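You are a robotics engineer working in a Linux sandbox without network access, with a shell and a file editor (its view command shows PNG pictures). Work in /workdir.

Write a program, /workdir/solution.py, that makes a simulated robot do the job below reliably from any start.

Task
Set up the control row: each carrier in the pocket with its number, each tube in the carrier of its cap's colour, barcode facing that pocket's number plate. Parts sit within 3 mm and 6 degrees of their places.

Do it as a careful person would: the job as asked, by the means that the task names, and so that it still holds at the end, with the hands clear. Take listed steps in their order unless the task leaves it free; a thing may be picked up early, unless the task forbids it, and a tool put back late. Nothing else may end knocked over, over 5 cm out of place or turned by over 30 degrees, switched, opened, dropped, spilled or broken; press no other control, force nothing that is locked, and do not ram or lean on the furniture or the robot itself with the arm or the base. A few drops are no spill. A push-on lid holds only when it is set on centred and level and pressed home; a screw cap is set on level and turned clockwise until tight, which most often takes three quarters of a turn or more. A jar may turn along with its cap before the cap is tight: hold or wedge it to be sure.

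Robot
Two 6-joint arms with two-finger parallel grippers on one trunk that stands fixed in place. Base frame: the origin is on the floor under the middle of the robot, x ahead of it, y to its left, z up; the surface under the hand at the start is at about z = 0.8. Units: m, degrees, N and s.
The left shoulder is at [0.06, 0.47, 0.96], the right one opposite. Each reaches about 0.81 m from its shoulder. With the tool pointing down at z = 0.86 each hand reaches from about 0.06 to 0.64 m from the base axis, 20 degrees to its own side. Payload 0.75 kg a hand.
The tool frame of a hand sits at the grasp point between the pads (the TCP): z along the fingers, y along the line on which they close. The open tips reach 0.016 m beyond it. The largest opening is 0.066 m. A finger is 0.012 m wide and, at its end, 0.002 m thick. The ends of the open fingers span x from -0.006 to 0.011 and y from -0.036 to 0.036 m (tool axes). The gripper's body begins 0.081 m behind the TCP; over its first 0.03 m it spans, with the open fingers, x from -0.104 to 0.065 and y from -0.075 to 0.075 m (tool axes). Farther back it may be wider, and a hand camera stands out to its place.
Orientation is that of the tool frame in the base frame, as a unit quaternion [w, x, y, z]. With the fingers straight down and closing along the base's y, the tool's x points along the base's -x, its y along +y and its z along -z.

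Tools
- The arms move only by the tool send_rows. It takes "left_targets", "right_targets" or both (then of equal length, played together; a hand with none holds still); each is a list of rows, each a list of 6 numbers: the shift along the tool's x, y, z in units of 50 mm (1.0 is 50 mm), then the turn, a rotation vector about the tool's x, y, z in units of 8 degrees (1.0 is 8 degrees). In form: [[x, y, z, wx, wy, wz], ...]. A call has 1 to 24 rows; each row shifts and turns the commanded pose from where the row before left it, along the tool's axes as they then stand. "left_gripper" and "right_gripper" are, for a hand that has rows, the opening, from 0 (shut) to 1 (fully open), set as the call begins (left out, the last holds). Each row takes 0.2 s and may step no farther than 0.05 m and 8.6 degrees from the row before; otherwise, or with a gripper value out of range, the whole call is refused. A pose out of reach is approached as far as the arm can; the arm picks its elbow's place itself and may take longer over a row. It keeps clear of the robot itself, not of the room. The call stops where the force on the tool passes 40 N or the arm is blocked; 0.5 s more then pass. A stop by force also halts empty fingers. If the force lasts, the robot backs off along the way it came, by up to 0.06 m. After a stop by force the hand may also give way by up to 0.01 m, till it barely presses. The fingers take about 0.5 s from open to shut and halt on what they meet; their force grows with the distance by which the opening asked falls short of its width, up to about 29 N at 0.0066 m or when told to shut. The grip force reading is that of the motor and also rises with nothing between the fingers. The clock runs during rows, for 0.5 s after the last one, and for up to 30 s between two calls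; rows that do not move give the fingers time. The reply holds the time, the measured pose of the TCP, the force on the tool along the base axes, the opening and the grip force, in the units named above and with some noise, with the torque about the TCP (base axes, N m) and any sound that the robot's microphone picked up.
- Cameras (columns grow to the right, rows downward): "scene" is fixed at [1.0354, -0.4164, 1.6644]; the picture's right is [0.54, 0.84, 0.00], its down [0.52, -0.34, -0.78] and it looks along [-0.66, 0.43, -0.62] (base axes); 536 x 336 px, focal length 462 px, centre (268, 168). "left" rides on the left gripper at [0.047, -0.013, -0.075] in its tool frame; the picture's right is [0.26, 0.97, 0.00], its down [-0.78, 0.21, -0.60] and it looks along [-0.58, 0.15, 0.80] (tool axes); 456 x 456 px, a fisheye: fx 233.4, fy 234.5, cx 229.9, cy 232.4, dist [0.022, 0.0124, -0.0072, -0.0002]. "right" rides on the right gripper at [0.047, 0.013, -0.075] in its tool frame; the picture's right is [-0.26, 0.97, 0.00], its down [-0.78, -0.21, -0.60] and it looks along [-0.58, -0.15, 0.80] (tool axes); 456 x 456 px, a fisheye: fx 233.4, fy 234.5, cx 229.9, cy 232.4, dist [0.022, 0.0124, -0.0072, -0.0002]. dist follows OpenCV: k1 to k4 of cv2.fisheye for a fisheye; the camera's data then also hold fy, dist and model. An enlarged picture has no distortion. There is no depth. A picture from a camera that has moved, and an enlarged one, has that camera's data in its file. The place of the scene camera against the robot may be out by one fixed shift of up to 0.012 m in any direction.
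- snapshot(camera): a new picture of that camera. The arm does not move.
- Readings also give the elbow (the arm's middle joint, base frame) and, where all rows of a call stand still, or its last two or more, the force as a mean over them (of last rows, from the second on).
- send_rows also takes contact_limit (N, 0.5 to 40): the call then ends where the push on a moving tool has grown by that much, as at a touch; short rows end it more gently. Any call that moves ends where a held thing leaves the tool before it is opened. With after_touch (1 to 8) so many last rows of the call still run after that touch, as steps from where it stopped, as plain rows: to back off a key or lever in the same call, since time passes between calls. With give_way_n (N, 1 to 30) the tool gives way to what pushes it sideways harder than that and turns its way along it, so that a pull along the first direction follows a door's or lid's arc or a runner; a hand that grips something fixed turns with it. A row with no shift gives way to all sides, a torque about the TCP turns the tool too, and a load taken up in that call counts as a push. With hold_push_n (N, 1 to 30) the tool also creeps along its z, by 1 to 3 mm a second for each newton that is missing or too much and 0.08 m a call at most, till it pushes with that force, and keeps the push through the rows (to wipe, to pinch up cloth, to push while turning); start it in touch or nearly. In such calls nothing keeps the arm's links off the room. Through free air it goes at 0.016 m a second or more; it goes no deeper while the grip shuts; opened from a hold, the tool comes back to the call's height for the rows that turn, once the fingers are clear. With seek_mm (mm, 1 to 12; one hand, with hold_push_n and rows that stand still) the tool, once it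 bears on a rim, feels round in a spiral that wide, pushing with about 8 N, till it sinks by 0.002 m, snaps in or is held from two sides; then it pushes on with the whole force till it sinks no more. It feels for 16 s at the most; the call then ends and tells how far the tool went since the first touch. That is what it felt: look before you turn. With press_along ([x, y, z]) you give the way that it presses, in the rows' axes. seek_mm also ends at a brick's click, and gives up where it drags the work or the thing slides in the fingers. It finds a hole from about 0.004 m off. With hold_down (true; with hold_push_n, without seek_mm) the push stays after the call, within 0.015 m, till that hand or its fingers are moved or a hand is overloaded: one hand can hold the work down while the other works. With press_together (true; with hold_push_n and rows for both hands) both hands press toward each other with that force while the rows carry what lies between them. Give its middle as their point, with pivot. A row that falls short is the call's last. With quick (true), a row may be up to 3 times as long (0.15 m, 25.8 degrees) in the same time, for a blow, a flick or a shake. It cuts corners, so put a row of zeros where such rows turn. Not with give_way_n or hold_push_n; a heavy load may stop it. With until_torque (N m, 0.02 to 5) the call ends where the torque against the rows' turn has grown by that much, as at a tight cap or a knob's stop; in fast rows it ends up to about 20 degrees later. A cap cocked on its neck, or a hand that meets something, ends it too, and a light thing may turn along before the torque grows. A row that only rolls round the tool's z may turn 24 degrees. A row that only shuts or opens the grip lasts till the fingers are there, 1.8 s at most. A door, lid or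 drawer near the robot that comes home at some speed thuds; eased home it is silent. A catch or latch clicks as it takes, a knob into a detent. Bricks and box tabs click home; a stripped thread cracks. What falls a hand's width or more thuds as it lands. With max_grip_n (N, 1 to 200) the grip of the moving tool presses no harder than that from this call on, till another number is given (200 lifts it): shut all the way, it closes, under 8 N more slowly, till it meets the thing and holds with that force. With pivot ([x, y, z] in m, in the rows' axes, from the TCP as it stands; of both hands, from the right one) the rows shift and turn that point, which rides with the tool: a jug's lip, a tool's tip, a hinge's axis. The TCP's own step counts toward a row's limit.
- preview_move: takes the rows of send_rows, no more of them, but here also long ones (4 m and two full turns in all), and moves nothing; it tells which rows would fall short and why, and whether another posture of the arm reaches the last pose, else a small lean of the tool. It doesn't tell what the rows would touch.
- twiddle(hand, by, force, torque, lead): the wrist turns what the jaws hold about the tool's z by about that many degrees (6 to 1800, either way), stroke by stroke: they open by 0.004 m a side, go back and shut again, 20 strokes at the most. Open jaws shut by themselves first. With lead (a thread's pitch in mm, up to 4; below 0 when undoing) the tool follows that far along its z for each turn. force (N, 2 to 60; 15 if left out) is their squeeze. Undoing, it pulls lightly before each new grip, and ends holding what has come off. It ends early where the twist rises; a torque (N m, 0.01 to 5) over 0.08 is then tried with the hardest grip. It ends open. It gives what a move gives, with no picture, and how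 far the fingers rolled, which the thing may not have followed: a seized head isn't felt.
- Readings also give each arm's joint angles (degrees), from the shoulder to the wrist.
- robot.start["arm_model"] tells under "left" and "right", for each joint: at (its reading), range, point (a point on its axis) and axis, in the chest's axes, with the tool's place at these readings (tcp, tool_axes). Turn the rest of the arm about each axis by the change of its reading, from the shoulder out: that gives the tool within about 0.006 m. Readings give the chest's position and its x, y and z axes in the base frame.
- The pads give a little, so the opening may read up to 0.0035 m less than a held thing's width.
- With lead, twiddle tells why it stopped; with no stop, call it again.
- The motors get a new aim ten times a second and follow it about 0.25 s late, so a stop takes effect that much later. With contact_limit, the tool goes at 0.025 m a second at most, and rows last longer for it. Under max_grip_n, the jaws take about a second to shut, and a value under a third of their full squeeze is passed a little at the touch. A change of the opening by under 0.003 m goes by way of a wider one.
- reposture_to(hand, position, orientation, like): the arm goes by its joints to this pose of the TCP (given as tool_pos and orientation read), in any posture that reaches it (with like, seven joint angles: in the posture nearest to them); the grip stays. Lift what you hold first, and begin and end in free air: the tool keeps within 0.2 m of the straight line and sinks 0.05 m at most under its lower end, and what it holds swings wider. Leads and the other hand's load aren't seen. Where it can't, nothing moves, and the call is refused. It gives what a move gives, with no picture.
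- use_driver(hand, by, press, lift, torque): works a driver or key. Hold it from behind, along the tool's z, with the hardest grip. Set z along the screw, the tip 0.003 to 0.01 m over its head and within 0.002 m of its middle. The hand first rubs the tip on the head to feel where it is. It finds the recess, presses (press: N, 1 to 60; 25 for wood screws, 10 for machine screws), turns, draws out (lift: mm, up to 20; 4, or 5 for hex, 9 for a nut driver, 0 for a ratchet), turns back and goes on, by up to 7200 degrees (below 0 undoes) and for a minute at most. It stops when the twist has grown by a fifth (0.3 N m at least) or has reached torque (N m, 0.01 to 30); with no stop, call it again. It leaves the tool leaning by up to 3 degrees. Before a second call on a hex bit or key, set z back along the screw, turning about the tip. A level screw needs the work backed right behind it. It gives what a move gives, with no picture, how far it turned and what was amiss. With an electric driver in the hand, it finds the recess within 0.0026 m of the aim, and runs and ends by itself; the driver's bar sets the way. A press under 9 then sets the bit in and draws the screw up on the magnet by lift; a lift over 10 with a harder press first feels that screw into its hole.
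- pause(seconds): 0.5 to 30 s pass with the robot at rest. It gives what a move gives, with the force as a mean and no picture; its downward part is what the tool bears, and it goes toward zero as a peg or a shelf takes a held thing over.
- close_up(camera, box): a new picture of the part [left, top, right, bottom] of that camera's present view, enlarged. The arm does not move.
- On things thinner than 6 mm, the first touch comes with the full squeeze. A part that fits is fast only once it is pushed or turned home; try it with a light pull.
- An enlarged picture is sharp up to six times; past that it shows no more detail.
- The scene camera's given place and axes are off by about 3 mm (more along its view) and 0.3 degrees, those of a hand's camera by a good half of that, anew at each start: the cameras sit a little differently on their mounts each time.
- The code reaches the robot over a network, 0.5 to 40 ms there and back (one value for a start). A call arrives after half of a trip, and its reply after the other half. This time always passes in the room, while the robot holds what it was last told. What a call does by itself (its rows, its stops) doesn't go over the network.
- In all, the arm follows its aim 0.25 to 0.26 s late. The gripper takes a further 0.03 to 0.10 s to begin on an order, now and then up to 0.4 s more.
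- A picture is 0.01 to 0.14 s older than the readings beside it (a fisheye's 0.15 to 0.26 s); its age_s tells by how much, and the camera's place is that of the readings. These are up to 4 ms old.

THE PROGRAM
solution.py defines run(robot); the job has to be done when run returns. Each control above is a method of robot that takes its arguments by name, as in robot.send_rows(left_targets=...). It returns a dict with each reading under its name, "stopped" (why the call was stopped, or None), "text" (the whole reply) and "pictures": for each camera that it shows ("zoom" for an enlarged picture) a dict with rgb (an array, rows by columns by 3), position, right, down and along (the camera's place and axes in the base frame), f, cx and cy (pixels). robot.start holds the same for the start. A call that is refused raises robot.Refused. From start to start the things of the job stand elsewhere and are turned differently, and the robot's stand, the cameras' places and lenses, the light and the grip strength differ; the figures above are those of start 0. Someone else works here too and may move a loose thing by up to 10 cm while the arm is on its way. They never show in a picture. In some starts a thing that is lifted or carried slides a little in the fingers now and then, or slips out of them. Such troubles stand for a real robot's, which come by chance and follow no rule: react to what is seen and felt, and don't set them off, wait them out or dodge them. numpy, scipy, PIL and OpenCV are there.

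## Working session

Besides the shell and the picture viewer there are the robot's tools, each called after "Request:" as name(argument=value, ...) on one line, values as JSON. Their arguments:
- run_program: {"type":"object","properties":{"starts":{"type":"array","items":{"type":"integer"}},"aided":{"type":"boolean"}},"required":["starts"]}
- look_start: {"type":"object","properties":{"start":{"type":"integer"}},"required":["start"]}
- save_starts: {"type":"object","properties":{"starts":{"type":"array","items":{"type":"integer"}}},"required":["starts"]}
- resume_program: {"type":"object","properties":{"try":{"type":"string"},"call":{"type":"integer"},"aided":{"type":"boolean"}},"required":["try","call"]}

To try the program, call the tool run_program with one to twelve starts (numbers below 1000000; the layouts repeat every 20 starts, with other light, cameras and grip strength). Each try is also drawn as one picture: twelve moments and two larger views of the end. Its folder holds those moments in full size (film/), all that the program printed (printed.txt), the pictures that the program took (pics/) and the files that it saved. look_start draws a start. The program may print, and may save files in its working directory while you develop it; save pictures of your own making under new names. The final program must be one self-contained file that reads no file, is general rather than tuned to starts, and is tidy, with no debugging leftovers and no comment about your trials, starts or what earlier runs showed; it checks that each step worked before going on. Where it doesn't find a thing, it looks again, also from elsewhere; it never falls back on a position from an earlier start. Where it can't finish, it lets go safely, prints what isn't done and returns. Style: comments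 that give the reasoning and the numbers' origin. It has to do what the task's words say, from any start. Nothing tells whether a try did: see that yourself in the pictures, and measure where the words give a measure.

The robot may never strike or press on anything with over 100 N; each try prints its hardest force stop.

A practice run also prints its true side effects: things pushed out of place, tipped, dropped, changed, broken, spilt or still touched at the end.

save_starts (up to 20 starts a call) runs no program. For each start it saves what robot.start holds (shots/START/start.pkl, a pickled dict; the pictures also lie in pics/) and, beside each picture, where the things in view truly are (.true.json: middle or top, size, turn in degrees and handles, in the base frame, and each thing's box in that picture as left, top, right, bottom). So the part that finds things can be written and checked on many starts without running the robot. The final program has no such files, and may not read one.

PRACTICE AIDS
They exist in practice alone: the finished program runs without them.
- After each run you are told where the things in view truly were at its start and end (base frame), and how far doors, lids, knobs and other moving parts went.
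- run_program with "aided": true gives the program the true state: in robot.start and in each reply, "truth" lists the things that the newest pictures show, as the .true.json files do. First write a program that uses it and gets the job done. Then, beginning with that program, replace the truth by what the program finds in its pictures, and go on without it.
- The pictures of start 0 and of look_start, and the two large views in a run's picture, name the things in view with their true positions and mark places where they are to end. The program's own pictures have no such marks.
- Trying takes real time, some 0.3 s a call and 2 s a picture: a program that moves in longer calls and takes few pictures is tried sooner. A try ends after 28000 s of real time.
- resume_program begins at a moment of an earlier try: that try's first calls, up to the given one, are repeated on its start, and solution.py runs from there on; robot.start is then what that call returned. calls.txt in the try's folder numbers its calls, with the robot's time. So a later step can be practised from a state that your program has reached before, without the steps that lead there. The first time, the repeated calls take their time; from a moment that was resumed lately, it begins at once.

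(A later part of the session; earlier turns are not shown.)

```bash
cd /workdir && ls && wc -l src/*.py && cat build.py && cat src/a_head.py src/b_model.py
```

```text
build.py
bundle.py
devtail.py
dv.py
dv2.py
ed.py
lib0.py
logw.py
mont.py
moves.py
n.sh
p1.py
p2.py
p3.py
p4.py
p5.py
p6.py
p7.py
pics
runs
shots
solution.py
src
src_ctx2
src_ctx3
src_ctx4
start0
survey.py
t_f1.py
t_f2.py
t_h1.py
t_p2.py
t_plan.py
t_strain.py
t_views.py
t_z.py
t_z2.py
t_z3.py
t_z4.py
t_z5.py
t_z6.py
t_z7.py
v
  130 src/a_head.py
  289 src/b_model.py
  230 src/c_view.py
  205 src/d_find.py
   31 src/d_label.py
  280 src/e_arm.py
  214 src/f_station.py
  198 src/g_plan.py
  344 src/h_job.py
 1921 total
"""python3 build.py [final | probe.py]"""
import sys,glob,re
arg=sys.argv[1] if len(sys.argv)>1 else ''
t=''.join(open(f).read() for f in sorted(glob.glob('/workdir/src/[a-y]_*.py')))
if arg=='final':
    t=''.join(l for l in t.splitlines(True) if not l.rstrip().endswith('#D')).rstrip()+'\n'
else:
    t+='\n'+open('/workdir/logw.py').read()+open('/workdir/devtail.py').read()
    if arg: t+='\n'+open(arg).read()
open('/workdir/solution.py','w').write(t); compile(t,'s','exec'); print(len(t.splitlines()),'lines')
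"""Set up the control row: carriers into their pockets, tubes into their carriers, barcodes to the plates.

The arms' readings are off by millimetres and degrees, and the pockets leave half a millimetre. So the
program fits models of the parts to the edges in its pictures, learns each arm's errors from these
fits, and looks again before and after everything that it does.

Lengths are in mm, angles in degrees and poses are 4x4 matrices. Unless a name says otherwise, they are
given in the row's frame: on the table under pocket 3, x from the number plates to the pockets, z up.
"""
import itertools

import cv2
import numpy as np
from scipy.linalg import block_diag
from scipy.spatial import ConvexHull
from scipy.spatial.transform import Rotation

UP = np.array([0.0, 0.0, 1.0])
TABLE = 800.0           # the table's height in the base frame, as the task gives it


class Trouble(Exception):
    """A step did not work out; the hand is to be made safe and the step thought over."""


# ---------------------------------------------------------------- small geometry

def unit(v):
    return v / (np.linalg.norm(v, axis=-1, keepdims=True) + 1e-12)


def turn(vector):
    """Rotation matrix of a rotation vector in degrees."""
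    return Rotation.from_rotvec(np.radians(vector)).as_matrix()


def turn_of(matrix):
    return np.degrees(Rotation.from_matrix(matrix).as_rotvec())


def pose(rotation=np.eye(3), position=(0, 0, 0)):
    result = np.eye(4)
    result[:3, :3], result[:3, 3] = rotation, position
    return result


def given_pose(axes, position_m):
    """A pose from the robot's rounded axes and its position in metres."""
    return pose(Rotation.from_matrix(np.array(axes, float).T).as_matrix(), 1000 * np.asarray(position_m, float))


def apply(frame, points):
    return np.asarray(points, float) @ frame[:3, :3].T + frame[:3, 3]


def motion(step, centre):
    """The rigid motion that turns by step[3:] about centre and then shifts by step[:3]."""
    rotation = turn(step[3:])
    return pose(rotation, centre - rotation @ centre + step[:3])


def lever(offset):
    """Matrix that turns a small shift and turn at one point into those at a point offset from it."""
    result = np.eye(6)
    result[:3, 3:] = np.radians(np.cross(np.eye(3), offset)).T
    return result


def gap(start, end):
    """Shift and turn that lead from one pose to another."""
    return np.r_[end[:3, 3] - start[:3, 3], turn_of(end[:3, :3] @ start[:3, :3].T)]


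def moved(frame, step):
    return motion(np.asarray(step, float), frame[:3, 3]) @ frame


def raised(frame, height):
    return moved(frame, [0, 0, height, 0, 0, 0])


def wrap(angle):
    return (angle + 180.0) % 360.0 - 180.0


def bearing(vector):
    return np.degrees(np.arctan2(vector[1], vector[0]))


def outward(angles):
    """Level unit vectors with these bearings."""
    angles = np.radians(angles)
    return np.stack([np.cos(angles), np.sin(angles), 0 * angles], -1)


def angle_between(first, second):
    return np.degrees(np.arccos(np.clip((unit(first) * unit(second)).sum(-1), -1, 1)))


def aligning(axis, goal):
    """The least rotation that turns one direction into another."""
    return turn(unit(np.cross(axis, goal)) * angle_between(axis, goal))


def tool_axes(heading, tilt):
    """Fingers down, leaning by tilt towards heading; the jaws' line stays level."""
    return turn([0, 0, heading]) @ turn([0, 180 - tilt, 0])


def heading_of(tool):
    return wrap(bearing(tool[:3, 1]) - 90)


def way_lengths(poses):
    """The distance along a list of poses; a degree counts as 4 mm."""
    shifts = np.linalg.norm(np.diff(poses[:, :3, 3], axis=0), axis=1)
    turns = np.linalg.norm(turn_of(poses[1:, :3, :3] @ poses[:-1, :3, :3].transpose(0, 2, 1)), axis=1)
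    return np.r_[0, np.cumsum(np.maximum(shifts, 4 * turns) + 1e-9)]


def paced(poses, pace):
    """The same way in steps of pace mm at the most, eased in and out."""
    lengths = way_lengths(poses)
    count = int(1.3 * lengths[-1] / pace) + 1
    shares = np.arange(1, count + 1) / count
    shares -= 0.3 * np.sin(2 * np.pi * shares) / (2 * np.pi)
    places = np.interp(shares * lengths[-1], lengths, np.arange(len(poses)))
    return [moved(poses[k], (place - k) * gap(poses[k], poses[k + 1]))
            for place, k in zip(places, np.minimum(places.astype(int), len(poses) - 2))]


# ---------------------------------------------------------------- the parts, measured in close-ups

COLOURS = ("red", "yellow", "green", "blue", "grey")      # numbers 1 to 5, on bands and plates alike

# Colour mixes in which a feature is brighter than what surrounds it, even under violet light.
MIXES = {"red": (1, -.6, -.4), "yellow": (.5, .5, -1), "green": (-.6, 1, -.4), "blue": (-1, .6, .4),
         "grey": (-.3, -.5, -.2), "dark": (-.4, -.3, -.3), "white": (.15, .7, .15), "hole": (0, -.7, -.3),
         "any": (.3, .5, .2)}
MIX_NAMES = list(MIXES)
HUES = {"red": 8, "yellow": -80, "green": -147, "blue": 125}      # angles of (log red/green, log blue/green)

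POCKETS = dict(zip(COLOURS, [(12, 116), (3, 58), (0, 0), (3, -58), (12, -116)]))
CUPS = (-66, -22, 22, 66)       # along the rack
PLATE_X = -44.0         # a number plate's middle, from its pocket's
POCKET_FLOOR = 4.3      # heights over the table
POCKET_RIM = 14.0
RACK_FLOOR = 5.0
# What stands fixed round the row, as from and to x, from and to y, and height: the table, the row's plate, the
# conveyor and the frame's side rail; then the frame's post, which is too tall to pass over. The robot's own deck
# is given in the base frame.
PLATE = (-62, 45, -150, 150, 4.6)
FURNITURE = [(-900, 900, -900, 900, 0), PLATE, (64, 600, -900, 0, 110), (85, 600, 0, 125, 110),
             (205, 600, 170, 205, 160)]
POST = (76, 106, 233, 266, 900)
FRONT_EDGE = -225.0
DECK = (-300, 178, -620, 620, 832)
WORK_AREA = [(-250, 75), (-420, 300)]       # the table between its front edge and the conveyor


class Part:
    """A round part; its frame stands at the middle of its foot with z along its axis.

    rims:   circles that show as edges: radius, height, the normals of the two faces that meet there
            (0 outward, 90 up), whether it is an outline or a painted edge, the colour mix, and the way
            (again 0 outward, 90 up) in which that mix falls.
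    walls:  cylinder walls whose two outlines show: radius, from and to height, colour mix.
    solids: hollow cylinders that hide what is behind them: inner and outer radius, from and to height.
    """
    rims = walls = solids = ()
    GRIP_HEIGHT = WIDTH = HEIGHT = 0.0      # the width is that at the top
    SPARE_GRIPS = ()                        # other heights to take it at when it has fallen

    def __init__(self, colour, frame, seat=None):
        self.colour, self.frame = colour, frame
        self.count = self.support = 0       # how many of its edges the last picture should show, and the share found
        self.seat = seat                    # the pocket, cup or carrier that it stands in
        self.steady = False                 # whether it stands in a seat or on the table, which fixes its height

    @property
    def foot(self):
        return self.frame[:3, 3]

    @property
    def axis(self):
        return self.frame[:3, 2]

    @property
    def lean(self):
        return angle_between(self.axis, UP)

    @property
    def fallen(self):
        return self.lean > 9        # a seat lets a tube lean by half as much

    @property
    def floor(self):
        """Where the foot of a part rests that is seated in this one."""
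        return self.foot + self.FLOOR * UP

    @property
    def top(self):
        return max(pillar[3] for pillar in self.pillars())

    @property
    def bottom(self):
        return apply(self.frame, self.skin())[:, 2].min()

    @property
    def grip_point(self):
        return self.foot + self.GRIP_HEIGHT * self.axis

    @property
    def shows(self):
        return self.count >= 18 and self.support > 0.5

    @property
    def evidence(self):
        return self.count * (self.support - 0.55)

    def __str__(self):
        return f"{self.colour or 'unread'} {type(self).__name__.lower()}"

    def skin(self):
        """Points all over the part, in its own frame."""
        return np.vstack([outward(np.arange(0, 360, 45)) * radius + UP * height for _, radius, low, high in self.solids
                          for height in np.linspace(low, high, int((high - low) / 15) + 2)])

    def pillars(self):
        """Upright cylinders that cover the part, each as x, y, radius and top."""
        slant = np.sin(np.radians(self.lean))
        return [(*(self.foot + height * self.axis)[:2], radius, self.foot[2] + height * self.axis[2] + radius * slant)
                for _, radius, low, high in self.solids for height in np.linspace(high, low, int((high - low) * slant / 8) + 1)]

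    def edges(self, eye):
        """Rows of point, tangent, falling direction and mix for the edges that face the eye."""
        eye = apply(np.linalg.inv(self.frame), eye)
        rows = self.local_edges(eye)
        rotation = self.frame[:3, :3].T
        return np.c_[apply(self.frame, rows[:, :3]), rows[:, 3:6] @ rotation, rows[:, 6:9] @ rotation, rows[:, 9]]

    def local_edges(self, eye):
        rows = []
        for radius, height, first, second, outline, mix, falls in self.rims:
            out = outward(np.linspace(0, 360, int(radius * 1.2 + 16), endpoint=False))
            points = out * radius + UP * height
            sight = unit(eye - points)
            one, two, fall = (out * np.cos(a) + UP * np.sin(a) for a in np.radians([first, second, falls]))
            one, two = (one * sight).sum(1), (two * sight).sum(1)
            shows = one * two < 0 if outline else np.minimum(one, two) > 0.15
            rows.append(edge_rows(points, np.cross(UP, out), fall, mix)[shows])
        distance = np.hypot(*eye[:2])
        for radius, low, high, mix in self.walls:
            if distance > 0.25 * abs(eye[2] - high) + radius:
                for side in (-1, 1):
                    out = outward(bearing(eye) + side * np.degrees(np.arccos(radius / distance)))
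                    heights = np.linspace(low, high, int((high - low) / 2.5) + 2)
                    rows.append(edge_rows(out * radius + UP * heights[:, None], UP, out, mix))
        return np.vstack(rows)


def edge_rows(points, tangent, fall, mix):
    ones = np.ones((len(points), 1))
    return np.c_[points, ones * tangent, ones * fall, ones * MIX_NAMES.index(mix)]


class Pocket(Part):
    """A black ring with a chamfered bore, and its number plate."""
    FLOOR, RIM = POCKET_FLOOR, POCKET_RIM
    WIDTH, HEIGHT = 52.0, RIM
    rims = [(25.9, POCKET_RIM, 0, 90, True, "dark", 0), (25.9, POCKET_FLOOR, 0, 90, False, "dark", 0),
            (19.55, POCKET_FLOOR, 180, 90, False, "dark", 180), (20.8, POCKET_RIM, 150, 90, True, "dark", 180),
            (19.55, 11.4, 150, 180, True, "dark", 180)]
    solids = [(19.5, 26, 0, 10), (21.5, 26, 10, 14.3)]

    def local_edges(self, eye):
        corners = np.array([[PLATE_X + 13.85 * x, 21.85 * y, 4.6] for x, y in ((1, 1), (-1, 1), (-1, -1), (1, -1), (1, 1))])
        shares = np.array([.07, .17, .27, .73, .83, .93])[:, None]      # the digit nearly touches the middle
        rows = [super().local_edges(eye)]
        for start, end in zip(corners, corners[1:]):
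            along = unit(end - start)
            rows.append(edge_rows(start + (end - start) * shares, along, np.cross(along, UP), self.colour))
        return np.vstack(rows)


class Cup(Part):
    """One of the rack's steel cups. Its edges are too faint to fit, but it hides things and is in the way."""
    FLOOR, RIM = RACK_FLOOR, 30.6
    WIDTH, HEIGHT = 24.8, RIM
    solids = [(7.9, 12.4, 0, RIM), (0, 26, 0, FLOOR)]        # with its share of the rack's base

    def __init__(self, place):
        super().__init__("rack", pose(position=(*place[:2], 0)))


class Carrier(Part):
    """A white body with a wider foot, a coloured band and a bore. Its colour is None till the band is read."""
    GRIP_HEIGHT, WIDTH, HEIGHT, WAIST = 35.0, 32.6, 46.0, 32.6
    FLOOR, RIM = 18.0, 46.0
    BEST_TILT = 12.0
    solids = [(8.7, 16.3, 16, 46), (0, 19, 0, 16)]

    @property
    def rims(self):
        top = [(16.27, 45.4, 0, 90, True, "white", 0), (8.85, 45.7, 90, 90, False, "hole", 0)]
        band = [(16.27, 42.7, 0, 0, False, self.colour, 90), (16.27, 28.15, 0, 0, False, self.colour, -90)]
        bottom = [(18.8, 0.3, 0, 0, False, "white", -90)]       # the foot is white only where it lies in the light
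        return top + (band if self.colour else []) + (bottom if self.fallen else [])

    @property
    def walls(self):
        band = [(16.27, 30, 41, self.colour)] if self.colour in COLOURS[:4] else []
        return band + ([(16.27, 18, 27, "any"), (18.8, 2, 14, "any")] if self.fallen else [])


class Tube(Part):
    """A glass tube with a coloured cap and an amber liquid. Its frame's x points through its label's middle."""
    GRIP_HEIGHT, WIDTH, HEIGHT, WAIST = 73.0, 16.5, 80.0, 13.0
    SPARE_GRIPS = (50.0, 32.0, 14.0)
    BEST_TILT = 26.0
    RADIUS, LIQUID = 6.5, 5.5
    LOW, HIGH = 30.8, 62.8      # the label's ends; its other measures are angles from its middle
    SIDES, BARS, TEXT = (-72.0, 72.0), (-51.8, 25.9), (33.0, 58.0)
    solids = [(0, 8.25, 65, 77), (0, 7.4, 77, 79), (0, RADIUS, 30, 65), (0, 5.9, RADIUS, 30), (0, 3, 0, RADIUS)]

    def __init__(self, colour, frame, seat=None, read=False):
        super().__init__(colour, frame, seat)
        self.read = read        # whether the frame's x is measured, and not just a guess

    @property
    def swivel(self):
        """The turn that makes the barcode face the number plate."""
        return wrap(180 - bearing(self.frame[:3, 0]))

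    @property
    def rims(self):
        return [(7.4, 79.7, 30, 90, True, self.colour, 45), (8.17, 64.9, 0, -90, True, self.colour, -45)]

    @property
    def walls(self):
        liquid = [] if self.seat else [(self.LIQUID, 7, 29, "yellow")]      # a seat shades it
        return [(8.25, 66.5, 77.5, self.colour), *liquid]

    def local_edges(self, eye):
        """With the liquid's round bottom and, once its place is known, the label's lower end."""
        if self.seat:
            return super().local_edges(eye)
        centre = self.RADIUS * UP
        sight = unit(eye - centre)
        down = turn(sight * np.linspace(105, 255, 13)[:, None]) @ unit(UP - sight * sight[2])
        angles = np.linspace(-65, 65, 20)
        out = outward(angles[(abs(wrap(angles - bearing(eye))) < 55) & self.read])
        return np.vstack([super().local_edges(eye),
                          edge_rows(centre + self.LIQUID * down, np.cross(sight, down), down, "yellow"),
                          edge_rows(out * self.RADIUS + UP * self.LOW, np.cross(UP, out), UP, "yellow")])


class Label(Tube):
    """A tube with the sides of its label and of the bars on it, which only a close-up shows."""

    def local_edges(self, eye):
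        rows = [super().local_edges(eye)]
        heights = np.linspace(self.LOW + 3.5, self.HIGH - 2.5, 30)[:, None]
        for angles, mix, every in ((self.BARS, "dark", 1), (self.SIDES, "any", 3)):
            for angle, side in zip(angles, (-1, 1)):
                if abs(wrap(angle - bearing(eye))) < 62:      # farther round, the label is seen too flatly
                    out = outward(angle)
                    rows.append(edge_rows(out * self.RADIUS + UP * heights[::every], UP, side * np.cross(UP, out), mix))
        return np.vstack(rows)


# ---------------------------------------------------------------- the hand, measured in pictures of it

FULL_OPENING = 66.0
GRIP = np.array([2.5, 0.0, 8.0])        # the middle of the pads, in the tool frame

# One finger's hull in the tool frame, as sections: z, from and to x, and from and to y beyond the half opening.
FINGER = [(15.5, -2.4, 7.5, 0, 2.4), (-32, -19.5, 17, 4.7, 23), (-45, -24, 32, 6, 26), (-58, -24, 31, 7, 27),
          (-80, -20, 20, 8, 27)]


def finger_corners(opening, side):
    return np.array([[x, side * (opening / 2 + y), z] for z, x0, x1, y0, y1 in FINGER for x in (x0, x1) for y in (y0, y1)])


def box_points(low, high, pitch=12.0):
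    sides = [np.linspace(a, b, int((b - a) / pitch) + 2) for a, b in zip(low, high)]
    points = np.array(list(itertools.product(*sides)))
    return points[((points == low) | (points == high)).any(1)]


def hand_points(opening, camera):
    """Points on the fingers, their rail, the camera, the bracket across from it and the wrist, in the tool frame."""
    points = [box_points((-32, -76, -100), (32, 76, -81)), box_points(camera - 18, camera + 18),
              box_points((-106, -30, -125), (-32, 30, -92), 16.0), box_points((-36, -36, -200), (36, 36, -100), 40.0)]
    for side in (-1, 1):
        sections = finger_corners(opening, side).reshape(-1, 4, 3)
        points += [np.linspace(a, b, 9 if k == 0 else 3).reshape(-1, 3) for k, (a, b) in enumerate(zip(sections, sections[1:]))]
    return np.vstack(points)


class Fingers(Part):
    """The outlines of the fingers' last 36 mm as the hand's camera sees them; the frame is the tool's."""

    def __init__(self, frame, opening):
        super().__init__(None, frame)
        self.opening = opening

    def local_edges(self, eye):
        rows = []
        for side in (-1, 1):
            tip, root = finger_corners(self.opening, side).reshape(-1, 4, 3)[:2]
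            for corner, fall in ((0, [-1, 0, 0]), (3, [0, side, 0])):
                along = root[corner] - tip[corner]
                rows.append(edge_rows(tip[corner] + np.linspace(0.04, 0.75, 14)[:, None] * along, unit(along), fall, "dark"))
            rows.append(edge_rows(tip[0] + np.linspace(0.2, 0.8, 6)[:, None] * (tip[2] - tip[0]), [1, 0, 0], UP, "dark"))
        return np.vstack(rows)
```

```bash
cd /workdir && cat src/h_job.py
```

```text
# ---------------------------------------------------------------- the job

# Where a carrier is aimed, try after try, along and across the hand's heading: a pocket's chamfer takes it from 1.5 mm off.
AIMS = np.array([(0, 0), (-1.6, 0), (-0.8, 2), (-0.8, -2), (1.6, 0), (-3.2, 0)])


class Job:
    STEPS = 60      # nine transfers do it; the rest is for relays, second turns and mishaps
    TRIES = 1       # at a part's seat, before it is put aside and taken anew

    def __init__(self, robot):
        self.station = Station(robot)
        self.arms = self.station.arms
        self.arm = self.arms[0]     # the arm at work; the other one is parked
        self.lost = set()           # names of parts that a search of the whole table did not find
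        self.tries = 0              # at setting down the part in the hand
        self.checked = False        # whether the row has been looked over since the last transfer

    # ------------------------------------------------------------ getting about

    def travel(self, target):
        self.arm.follow(plan_route(self.arm, target, self.station.obstacles(self.arm.held)))

    def withdraw(self):
        if not self.arm.parked:
            self.travel(self.arm.rest_pose())
            self.arm.parked = True

    def use(self, arm):
        if arm is not self.arm:
            self.withdraw()
        self.arm, arm.parked = arm, False

    def lift(self):
        """Straight up, till the hand and its load are clear of what stands close round them."""
        arm = self.arm
        rise, _ = self.station.obstacles(arm.held).passage(apply(arm.tool, arm.skin())[None], TRAVEL_MARGIN)
        if rise[0] > 1:
            arm.go(raised(arm.tool, min(rise[0], 90)), pace=10)

    def survey(self, place, sideways=0, arms=None):
        """Look at a place from high enough to see a hand's breadth round it. Returns the view, if there is one."""
        plan = plan_look(self.station, arms or self.arms, place, sideways)
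        if plan is None:
            return None
        self.use(plan[0])
        if self.arm.opening < 30:
            self.arm.set_jaws(40)
        self.travel(plan[1])
        return self.station.look(self.arm)

    # ------------------------------------------------------------ one transfer

    def sight(self, part):
        """Look, and make sure that the part is where the hand is about to take it."""
        expected = part.grip_point
        view = self.station.look(self.arm, unsure=None if part.steady else part)
        if not part.shows:
            self.station.forget(part)
        if part not in self.station.loose or np.linalg.norm(part.grip_point - expected) > 8:
            raise Trouble(f"the {part} is not where it was")
        check(self.station, part)  #D
        return view

    def take(self, plan):
        """Pick the part up. Tells False, with the part untouched, if a closer look calls for another plan."""
        arm, part, station = plan.arm, plan.part, self.station

        def grip(height=0.0):
            axes = tool_axes(plan.first, plan.tilt)
            if part.fallen:
                axes = aligning(axes[:, 1], axes[:, 1] - part.axis * (part.axis @ axes[:, 1])) @ axes
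            tool = pose(axes, part.foot + plan.height * part.axis - axes @ GRIP)
            # A lying tube is lower than the fingertips reach, so it is taken nearer to them.
            rise, _ = station.obstacles(part).passage(apply(tool, arm.skin())[None], 1.5)
            if rise[0] > LEEWAY:
                raise Trouble(f"there is no room for the hand at the {part}")
            return raised(tool, height + rise[0])

        arm.set_jaws(open_width(part))
        over = part.top - grip()[2, 3] + 18     # the fingertips pass the part's top here
        self.travel(grip(over + 22))
        view = self.sight(part)
        if isinstance(part, Tube) and part.steady:
            read = part.read
            station.inspect(arm, view, part, station.RESTING)
            check(self.station, part)  #D
            if part.read and not read:
                return False
        arm.go(grip(over + 6))
        arm.settle(grip(over + 6), within=2.0)
        self.sight(part)
        arm.go(grip(4), pace=10)
        self.sight(part)
        if not arm.settle(grip(), within=1.0) and np.linalg.norm(arm.miss(grip())[:3]) > 3.5:
            raise Trouble(f"the hand does not get round the {part}")
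        arm.set_jaws(0)
        note("SHUT", part, arm.opening, arm.miss(grip()))  #D
        if not arm.grips(part):
            raise Trouble(f"the fingers did not close on the {part}")
        hold = np.linalg.inv(arm.tool) @ part.frame
        arm.held, arm.hold, part.seat, part.steady = part, hold, None, False
        self.tries, self.checked = 0, False
        self.lift()
        self.check_hold()
        if np.linalg.norm(apply(arm.hold - hold, part.GRIP_HEIGHT * UP)) > 7:       # half the length of a cap
            self.tries = self.TRIES
            raise Trouble(f"the {part} has slid in the fingers")
        return True

    def check_hold(self):
        """Feel and see that the part is in the hand, and measure how it sits there now."""
        arm, part = self.arm, self.arm.held
        if not arm.grips(part):
            raise Trouble(f"the {part} slipped out of the fingers")
        self.station.look(arm)
        note("HOLD", part, arm.opening, apply(np.linalg.inv(arm.tool), part.grip_point) - GRIP, np.degrees(part.axis), part.support)  #D
        check(self.station, part)  #D

    def set_down(self, plan):
        arm, part, goal, seat = plan.arm, plan.part, plan.goal, plan.goal.seat
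        depth = seat.RIM - seat.FLOOR if seat else 0.0

        def lowest(part):
            return np.array([*part.grip_point[:2], part.bottom]) if goal.fallen else part.foot

        def place():
            return seat.floor if seat else lowest(goal)

        def bottom():
            """The point that is to come to the place, in the tool frame."""
            return apply(np.linalg.inv(arm.tool), lowest(part))

        def height():
            return (lowest(part) - place())[2]

        def tool_at(level):
            """The tool's pose for the part as it is to end, but that far over its place."""
            change = turn(UP * (plan.second - heading_of(arm.tool)))
            change = aligning(change @ part.axis, goal.axis) @ change
            if seat and isinstance(part, Tube) and part.read:
                change = turn(UP * np.clip(wrap(180 - bearing(change @ part.frame[:3, 0])), -10, 10)) @ change
            rotation = change @ arm.tool[:3, :3]
            turned = type(part)(None, pose(rotation @ arm.hold[:3, :3], rotation @ arm.hold[:3, 3]))
            return pose(rotation, place() + level * UP - lowest(turned))

        def aim(offset):
            """Hover just over the rim, by this offset (along and across the heading) off the middle."""
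            shift = [*(turn(UP * plan.second)[:, :2] @ offset), 0, 0, 0]
            for _ in range(7):
                miss = arm.miss(moved(tool_at(height()), shift), bottom())
                if np.hypot(*miss[:2]) < 1.0 and np.linalg.norm(miss[3:]) < 2 and depth + 0.5 < height() < depth + 6:
                    break
                arm.go(moved(tool_at(np.clip(height() - 1, depth + 2, depth + 4)), shift), bottom())
            return shift

        def sink(shift):
            """Down in short steps, which the soft joints turn into a light push, till it is down or has caught."""
            stalls = 0
            while height() > 1.5 and stalls < 2:
                before = height()
                arm.go(moved(tool_at(max(before - 4.5, -1)), shift if before > depth - 3 else np.zeros(6)), bottom(), pace=6, free=False)
                note("down", height(), arm.miss(tool_at(height()), bottom())[:2])  #D
                stalls += height() > before - 1.2
            self.check_hold()
            note("DOWN", height())  #D

        self.tries += 1
        self.travel(tool_at(depth + TRAVEL_MARGIN + 2))
        self.check_hold()
        arm.go(tool_at(depth + 7), bottom(), pace=10)
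        self.check_hold()
        # A tilted wrist gives under a push and slides a carrier forward by about 4 mm, so that is aimed short.
        for offset in AIMS - [2.4 * np.hypot(*arm.tool[:2, 2]), 0] if isinstance(seat, Pocket) else np.zeros((3, 2)):
            hand = apply(tool_at(LEEWAY * goal.fallen), hand_points(arm.opening, arm.mount[:3, 3]))
            if self.station.obstacles(part).clearance(hand) < 2 or (seat and self.station.is_covered(seat, part)):
                raise Trouble(f"there is no room for the hand at the {part}'s place")
            sink(aim(offset))
            if height() < 3.5:      # from here, a seat guides it the rest of the way
                self.let_go()
                note("PLACED", part, part.seat, part.foot - place(), part.lean, part.support, getattr(part, "swivel", 0.0))  #D
                check(self.station, part)  #D
                return
            arm.go(raised(arm.tool, depth + 5 - height()), pace=10)
        raise Trouble(f"the {part} does not go down into its place")

    def let_go(self):
        """Open, rise clear of the part and see how it has come to rest."""
        arm, part = self.arm, self.arm.held
        arm.held = None
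        arm.set_jaws(open_width(part))
        arm.go(raised(arm.tool, part.top + 32 - arm.tool[2, 3]), pace=10)
        self.station.look(arm, unsure=part)

    def recover(self):
        """After a trouble: bring the hand clear, and see how things stand."""
        arm, station, dropped = self.arm, self.station, None
        if arm.held and not arm.grips(arm.held):
            dropped, arm.held = arm.held, None
            station.drop(dropped)
        else:
            arm.failures.append(arm.tool)
        if not arm.held and arm.shut:
            arm.set_jaws(arm.opening + 13)
        self.lift()
        if dropped or station.strayed:      # it may stand anywhere, even on top of another
            arm.go(raised(arm.tool, max(130 - arm.tool[2, 3], 0)))
        station.look(arm, unsure=dropped)

    # ------------------------------------------------------------ the whole

    def prepare(self):
        """Find the row and the parts, and let each arm learn its errors from two looks at them."""
        station = self.station
        for arm in self.arms:
            arm.park()
        station.watch([(-230, 70), (-250, 0)])
        station.watch([(-230, 70), (0, 270)])
        for arm in self.arms:
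            arm.base = station.base
        for arm, side in zip(self.arms[::-1], (-1, 1)):
            self.survey((-40, 110 * side), 0, [arm])
            self.survey((-80, 30 * side), -25 * side, [arm])

    def hunt(self):
        """Search for the missing parts: where they were last, then all over, then from other sides."""
        station = self.station
        near = [place[:2] for place in station.strayed.values()] or [np.array([-100.0, 0])]
        places = sorted(itertools.product((-185, -90, 5), range(-330, 250, 115)), key=lambda place: np.hypot(*(near[-1] - place)))
        for sideways in (0, 40, -40):
            unread = [part.foot for part in station.loose if part.colour is None]
            for place in [*unread, *near, *places]:
                if set(map(str, station.missing())) <= self.lost:
                    return
                note("MISSING", *station.missing(), place)  #D
                self.survey(place, sideways)
            self.withdraw()
            station.watch()
        self.lost |= set(map(str, station.missing()))
        station.strayed.clear()

    def home(self, part):
        """The seat that a part belongs in, if it is ready for it."""
        seat = self.station.get(Pocket if isinstance(part, Carrier) else Carrier, part.colour)
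        ready = seat in self.station.seats(part) and (isinstance(part, Carrier) or self.is_done(seat))
        return seat if ready and not self.station.is_covered(seat, part) else None

    def is_done(self, part):
        """A seat leaves a part less than the task's 3 mm. Of its 6 degrees, some are kept for the reading's error."""
        if part.seat is None or part.seat.colour != part.colour:
            return False
        return isinstance(part, Carrier) or (part.read and abs(part.swivel) < 3 and np.hypot(part.swivel, part.lean) < 5)

    def plan_home(self, part, arms):
        """The next transfer on a part's way to its seat."""
        seat = self.home(part)
        if seat is None:
            return None
        goal = seated(part, seat)
        if isinstance(part, Tube) and not part.fallen:
            plan = plan_transfer(self.station, arms, part, goal, part.swivel)
            if plan and not part.read:
                plan.cost += 3      # a closer look may call for another plan
            return plan
        plan = plan_transfer(self.station, arms, part, goal)
        return plan if plan and plan.cost < 9 else cheapest([plan, plan_relay(self.station, arms, part, goal)])

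    def plan_aside(self):
        """A way to put down the part in the hand as near as may be, so that it can be taken anew."""
        station, part = self.station, self.arm.held
        obstacles = station.obstacles(part)
        places = sorted([part.grip_point * [1, 1, 0], *free_places(station, part)],
                        key=lambda place: np.hypot(*(place - part.grip_point)[:2]))[:30]
        if isinstance(part, Tube):
            seats = [seat for seat in station.seats(part) if seat in station.cups or seat.seat]
            goals = [seated(part, seat) for seat in sorted(seats, key=lambda seat: np.linalg.norm(seat.floor - part.foot))]
        else:
            goals = [placed(part, place) for place in places]
        goals += [placed(part, place, outward(bearing(part.axis))) for place in places if part.fallen]
        for goal in goals:
            if goal.seat or obstacles.clearance(apply(goal.frame, goal.skin()) + 2 * UP) > 1.5:
                plan = plan_transfer(station, [self.arm], part, goal)
                if plan and plan.cost < 14 + 14 * part.fallen:
                    return plan
        return None

    def next_transfer(self):
        """Carriers come first, then tubes."""
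        if self.arm.held:
            return (self.tries < self.TRIES and self.plan_home(self.arm.held, [self.arm])) or self.plan_aside()
        for kind in (Carrier, Tube):
            plan = cheapest(self.plan_home(part, self.arms) for part in self.station.loose
                            if isinstance(part, kind) and part.colour and not self.is_done(part))
            if plan:
                return plan
        return None

    def look_over(self):
        """See the whole row once more, with each label in a close-up."""
        for y in (-50, 70):
            view = self.survey((0, y))
            for tube in self.station.loose:
                if view and isinstance(tube, Tube) and tube.shows and abs(tube.foot[1] - y) < 60:
                    self.station.inspect(self.arm, view, tube, self.station.RESTING)
        self.checked = True

    def step(self):
        """Do the next thing; tells False when nothing is left that can be done."""
        if not self.arm.held:
            self.hunt()
        plan = self.next_transfer()
        if plan is None:
            if self.checked or self.arm.held:
                return False
            self.look_over()
            return True
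        note("PLAN", plan.part, plan.arm.side, plan.goal.seat, plan.goal.foot, plan.goal.axis, "cost", plan.cost, "h", plan.height, "tilt", plan.tilt, plan.first, plan.second)  #D
        self.use(plan.arm)
        if self.arm.held or self.take(plan):
            self.set_down(plan)
        return True

    def run(self):
        self.prepare()
        troubled = False
        for _ in range(self.STEPS):
            try:
                if troubled:
                    self.recover()
                troubled = False
                if not self.step():
                    break
            except Trouble as trouble:
                print(f"Trouble: {trouble}.")
                note("TROUBLE", trouble)  #D
                troubled = True
        self.withdraw()
        left = [*self.station.missing(), *(part for part in self.station.loose if part.colour and not self.is_done(part))]
        print("Not done: " + ", ".join(map(str, left)) + "." if left else "The control row is set up.")


def run(robot):
    Job(robot).run()
```

```bash
cd /workdir && cat src/f_station.py
```

```text
# ---------------------------------------------------------------- what is on the table

class Station:
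    """The parts on the table as far as they have been seen, kept up to date by every picture."""

    # How far a part may have gone sideways and up, and how far it may have leant, since the last picture.
    RESTING = slack(1.5, 0.1, 0.1)
    IN_POCKET = slack(0.4, 0.1, 0.1)
    FALLEN = slack(2.0, 1.0, 1.5, 3.0)
    LET_GO = slack(2.5, 3.0, 3.5)

    def __init__(self, robot):
        self.robot = robot
        self.pockets = [Pocket(colour, pose(position=(*POCKETS[colour], 0))) for colour in COLOURS]
        self.arms = [Arm(robot, side) for side in ("left", "right")]
        self.cups, self.loose = [], []
        self.strayed = {}       # where each part that has gone missing was last, by its name
        self.base = self.scene = None       # the base's and the scene camera's poses

    def get(self, kind, colour):
        return next((part for part in self.pockets + self.loose if type(part) is kind and part.colour == colour), None)

    def forget(self, part):
        note("forget", part)  #D
        self.loose = [other for other in self.loose if other is not part]
        self.strayed[str(part)] = part.grip_point

    def seats(self, part):
        """The seats for this kind of part that no other is in."""
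        seats = self.pockets if isinstance(part, Carrier) else self.cups + [c for c in self.loose if isinstance(c, Carrier)]
        return [seat for seat in seats if not any(other.seat is seat and other is not part for other in self.loose)]

    def settle(self, part):
        """Tell from a part's fitted pose whether it is seated or stands on the table, and take that as exact."""
        upright = part.lean < 6.5
        part.seat = next((seat for seat in self.seats(part) if upright and np.linalg.norm(part.foot - seat.floor) < 3.5), None)
        part.steady = bool(part.seat) or (upright and -4 < part.foot[2] < PLATE[4] / 2)
        if part.steady:
            middle = part.grip_point
            if not (isinstance(part, Tube) and part.seat):      # only a seated tube can lean
                part.frame = pose(aligning(part.axis, UP) @ part.frame[:3, :3], part.foot)
            height = part.seat.floor[2] if part.seat else 0
            part.frame = moved(part.frame, [*(middle - part.grip_point)[:2], height - part.foot[2], 0, 0, 0])

    def drop(self, part):
        """The first guess for a part that has left the hand: it fell straight down, into a seat if there is one."""
        seat = next((seat for seat in self.seats(part) if np.hypot(*(seat.foot - part.foot)[:2]) < 8), None)
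        part.frame = moved(part.frame, [*(seat.floor - part.foot if seat else -part.bottom * UP), 0, 0, 0])
        if isinstance(part, Tube):
            part.read = False

    def missing(self):
        wanted = [(Carrier, colour) for colour in COLOURS] + [(Tube, colour) for colour in HUES]
        return [kind(colour, None) for kind, colour in wanted if not self.get(kind, colour)]

    def locate(self, view, doubt):
        """Find the row in a view that is given in the base frame."""
        view.shift(pose(position=(0, 0, -TABLE)))
        change = find_row(view, doubt, self.pockets)
        if change is not None:
            self.base = change @ pose(position=(0, 0, -TABLE))
        return change is not None

    def watch(self, area=None):
        """Search the scene camera's picture, or its close-up of an area. Arms and posts may hide things in it."""
        view = View(self.robot.snapshot(camera="scene")["pictures"]["scene"])
        if self.scene is None:
            if not self.locate(view, np.diag([8, 8, 8, 0.3, 0.3, 0.3]) ** 2):
                return
            self.scene = view.frame
        view.frame = self.scene
        if area is not None:
            view = view.enlarged(self.robot, "scene", np.array(list(itertools.product(*area, (0, 90))))) or view
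        refine(view, self.pockets + self.loose, np.diag([0.5, 0.5, 0.5, 0.03, 0.03, 0.03]) ** 2, {}, others=self.cups)
        self.search(view)

    def look(self, arm, unsure=None):
        """Fit a picture from the hand. It corrects the arm, the part in the hand and the others that show.

        unsure is a part that has just been let go. A part that should show and does not is forgotten.
        """
        view, special = arm.view(), arm.held or unsure
        parts = [part for part in self.pockets + self.loose if part is not special]
        others = self.cups + [special] * bool(special)
        before = {part: part.frame for part in parts}
        prior, doubt = view.tool, arm.doubt()
        free = {part: self.IN_POCKET if isinstance(part.seat, Pocket) else self.RESTING if part.steady else self.FALLEN
                for part in self.loose}
        rough_align(view, parts, doubt, others)
        cover = refine(view, parts, doubt, free, others, prior=prior)
        # While the arm is little known, a few edges could be the wrong ones.
        least = max(20 if np.trace(doubt[:3, :3]) < 3 ** 2 else 60, 0.4 * sum(part.count for part in parts))
        sound = sum(part.count for part in parts if part.support > 0.5) >= least
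        note("look", arm.side, "SOUND" if sound else "UNSOUND", gap(prior, view.tool), " ".join(f"{str(p)[:3]}{type(p).__name__[0]}{p.count}:{p.support:.2f}" for p in parts if p.count > 20))  #D
        for part in parts:
            if not (sound and part.shows):
                part.frame = before[part]
            if sound and part in self.loose and part.count >= 30 and part.support < 0.3:
                self.forget(part)
        if sound:
            arm.learn(view.tool, cover)
        view.shift(arm.tool @ np.linalg.inv(view.tool))
        if special:
            doubt = arm.play() if arm.held else self.LET_GO
            refind(view, special, doubt, parts + self.cups)
            if isinstance(special, Tube) and special.shows:
                self.inspect(arm, view, special, doubt)
            if arm.held:
                arm.hold = np.linalg.inv(arm.tool) @ special.frame
            elif special.shows:
                self.settle(special)
            else:
                self.forget(special)
        keep("look", (len(self.robot.log) - 1, view.frame, view.tool, view.opening, [(type(p).__name__, p.colour, p.frame) for p in self.pockets + self.loose]))  #D
        self.search(view)
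        return view

    def inspect(self, arm, view, tube, doubt):
        """Fit a tube and its label in a close-up of a fitted view."""
        corners = apply(tube.frame, list(itertools.product((-11, 11), (-11, 11), (24 if tube.seat else 0, 82))))
        view = view.enlarged(self.robot, arm.side, corners)
        if view is None:
            return
        others = [part for part in self.cups + self.loose if part is not tube]
        keep_zoom(view, tube, others, arm.held is tube)  #D
        fitted = Tube(tube.colour, tube.frame, tube.seat, tube.read)
        refine(view, [fitted], FIXED, {fitted: doubt}, others, radii=(10, 6, 4, 2))
        angle, printed = find_print(view, fitted, others)
        if printed:
            fitted = Label(tube.colour, fitted.frame @ pose(turn(UP * angle)), tube.seat, True)
            spin = np.r_[0, 0, 0, 6 * fitted.axis]
            refine(view, [fitted], FIXED, {fitted: doubt + slack(0, 0, 1.5) + np.outer(spin, spin)}, others)
        facing = abs(bearing(apply(np.linalg.inv(fitted.frame), view.eye)))
        note("inspect", tube, angle, printed, fitted.count, fitted.support, gap(tube.frame, fitted.frame), "facing", facing)  #D
        if not fitted.shows:
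            return
        if printed and facing < 75:       # seen more flatly, text can pass for bars
            tube.frame, tube.read = fitted.frame, True
        else:
            change = 0 if angle is None or tube.read else angle
            tube.frame = fitted.frame @ pose(turn(UP * (change - angle if printed else change)))

    def search(self, view):
        """Add the parts that are new in a fitted view, or that someone has moved."""
        shown = [part for part in self.loose if part.shows or any(part is arm.held for arm in self.arms)]
        for part in shown:
            if part.colour is None:
                part.colour = band_colour(view, part, shown)
                self.add(part)
        found = spot_carriers(view, self.pockets + shown)
        for kind in {type(part) for part in self.missing()}:
            found += [spot_seated(view, kind, seat, self.pockets + shown) for seat in self.seats(kind(None, None))]
            found += spot_rack(view, self.pockets) if kind is Tube and len(self.cups) < len(CUPS) else []
        for part in filter(None, found):
            if not any(np.linalg.norm(part.foot - other.foot) < 15 for other in self.loose):
                self.add(part)
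        for part in self.missing():
            if str(part) in self.strayed:
                part = spot_fallen(view, type(part), part.colour, self.pockets + self.cups + shown)
                if part:
                    self.add(part)

    def add(self, part):
        """Take in a part, unless one of its kind and colour shows elsewhere or is in a hand."""
        note("add", part, part.foot, part.lean, part.count, part.support)  #D
        check(self, part)  #D
        twins = [other for other in self.loose if other is not part and part.colour and str(other) == str(part)]
        if any(twin.shows or twin is arm.held for twin in twins for arm in self.arms):
            part.colour = None
            return
        twins += [other for other in self.loose if other.colour is None and np.linalg.norm(other.foot - part.foot) < 15]
        self.loose = [other for other in self.loose if other is not part and other not in twins] + [part]
        self.strayed.pop(str(part), None)
        if isinstance(part.seat, Cup) and all(np.hypot(*(cup.foot - part.foot)[:2]) > 15 for cup in self.cups):
            self.cups.append(part.seat)
        self.settle(part)

    def is_covered(self, seat, part):
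        """Whether something that was dropped lies in this part's way into a seat."""
        pillars = [pillar for other in self.loose if other is not part and not other.steady for pillar in other.pillars()]
        return any(np.hypot(*(seat.foot[:2] - (x, y))) < radius + 0.6 * part.WIDTH and top > seat.foot[2] + seat.RIM - 2
                   for x, y, radius, top in pillars)

    def obstacles(self, but=None):
        """Everything in the way but one part."""
        parts = [part for part in self.pockets + self.cups + self.loose if str(part) != str(but)]
        pillars = [pillar for part in parts for pillar in part.pillars()]
        deck = apply(self.base, list(itertools.product(DECK[:2], DECK[2:4], DECK[4:])))
        deck = (deck[:, 0].min(), deck[:, 0].max(), deck[:, 1].min(), deck[:, 1].max(), deck[0, 2])
        return Obstacles(np.float32(pillars), np.float32([*FURNITURE, deck, POST]))


class Obstacles:
    """Pillars (x, y, radius, top) and boxes (from and to x, from and to y, top), the last of which is the post."""

    def __init__(self, pillars, boxes):
        self.pillars, self.boxes = pillars, boxes
        self.tops = np.r_[pillars[:, 3], boxes[:, 4]]

    def distances(self, points):
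        """How far each point is beside each obstacle, and how far above it."""
        x, y, z = np.moveaxis(np.float32(points), -1, 0)[..., None]
        (px, py, radius, _), (x0, x1, y0, y1, _) = self.pillars.T, self.boxes.T
        beside = np.hypot(x - px, y - py) - radius, np.maximum(np.maximum(x0 - x, x - x1), np.maximum(y0 - y, y - y1))
        return np.concatenate(beside, -1), z - self.tops

    def clearance(self, points):
        return np.maximum(*self.distances(points)).min()

    def passage(self, clouds, margin):
        """For each cloud of points: how far it must be raised to be clear by margin, and its distance from the post."""
        beside, above = self.distances(clouds)
        return np.where(beside < margin, margin - above, 0)[..., :-1].max((1, 2)), beside[..., -1].min(1)
```

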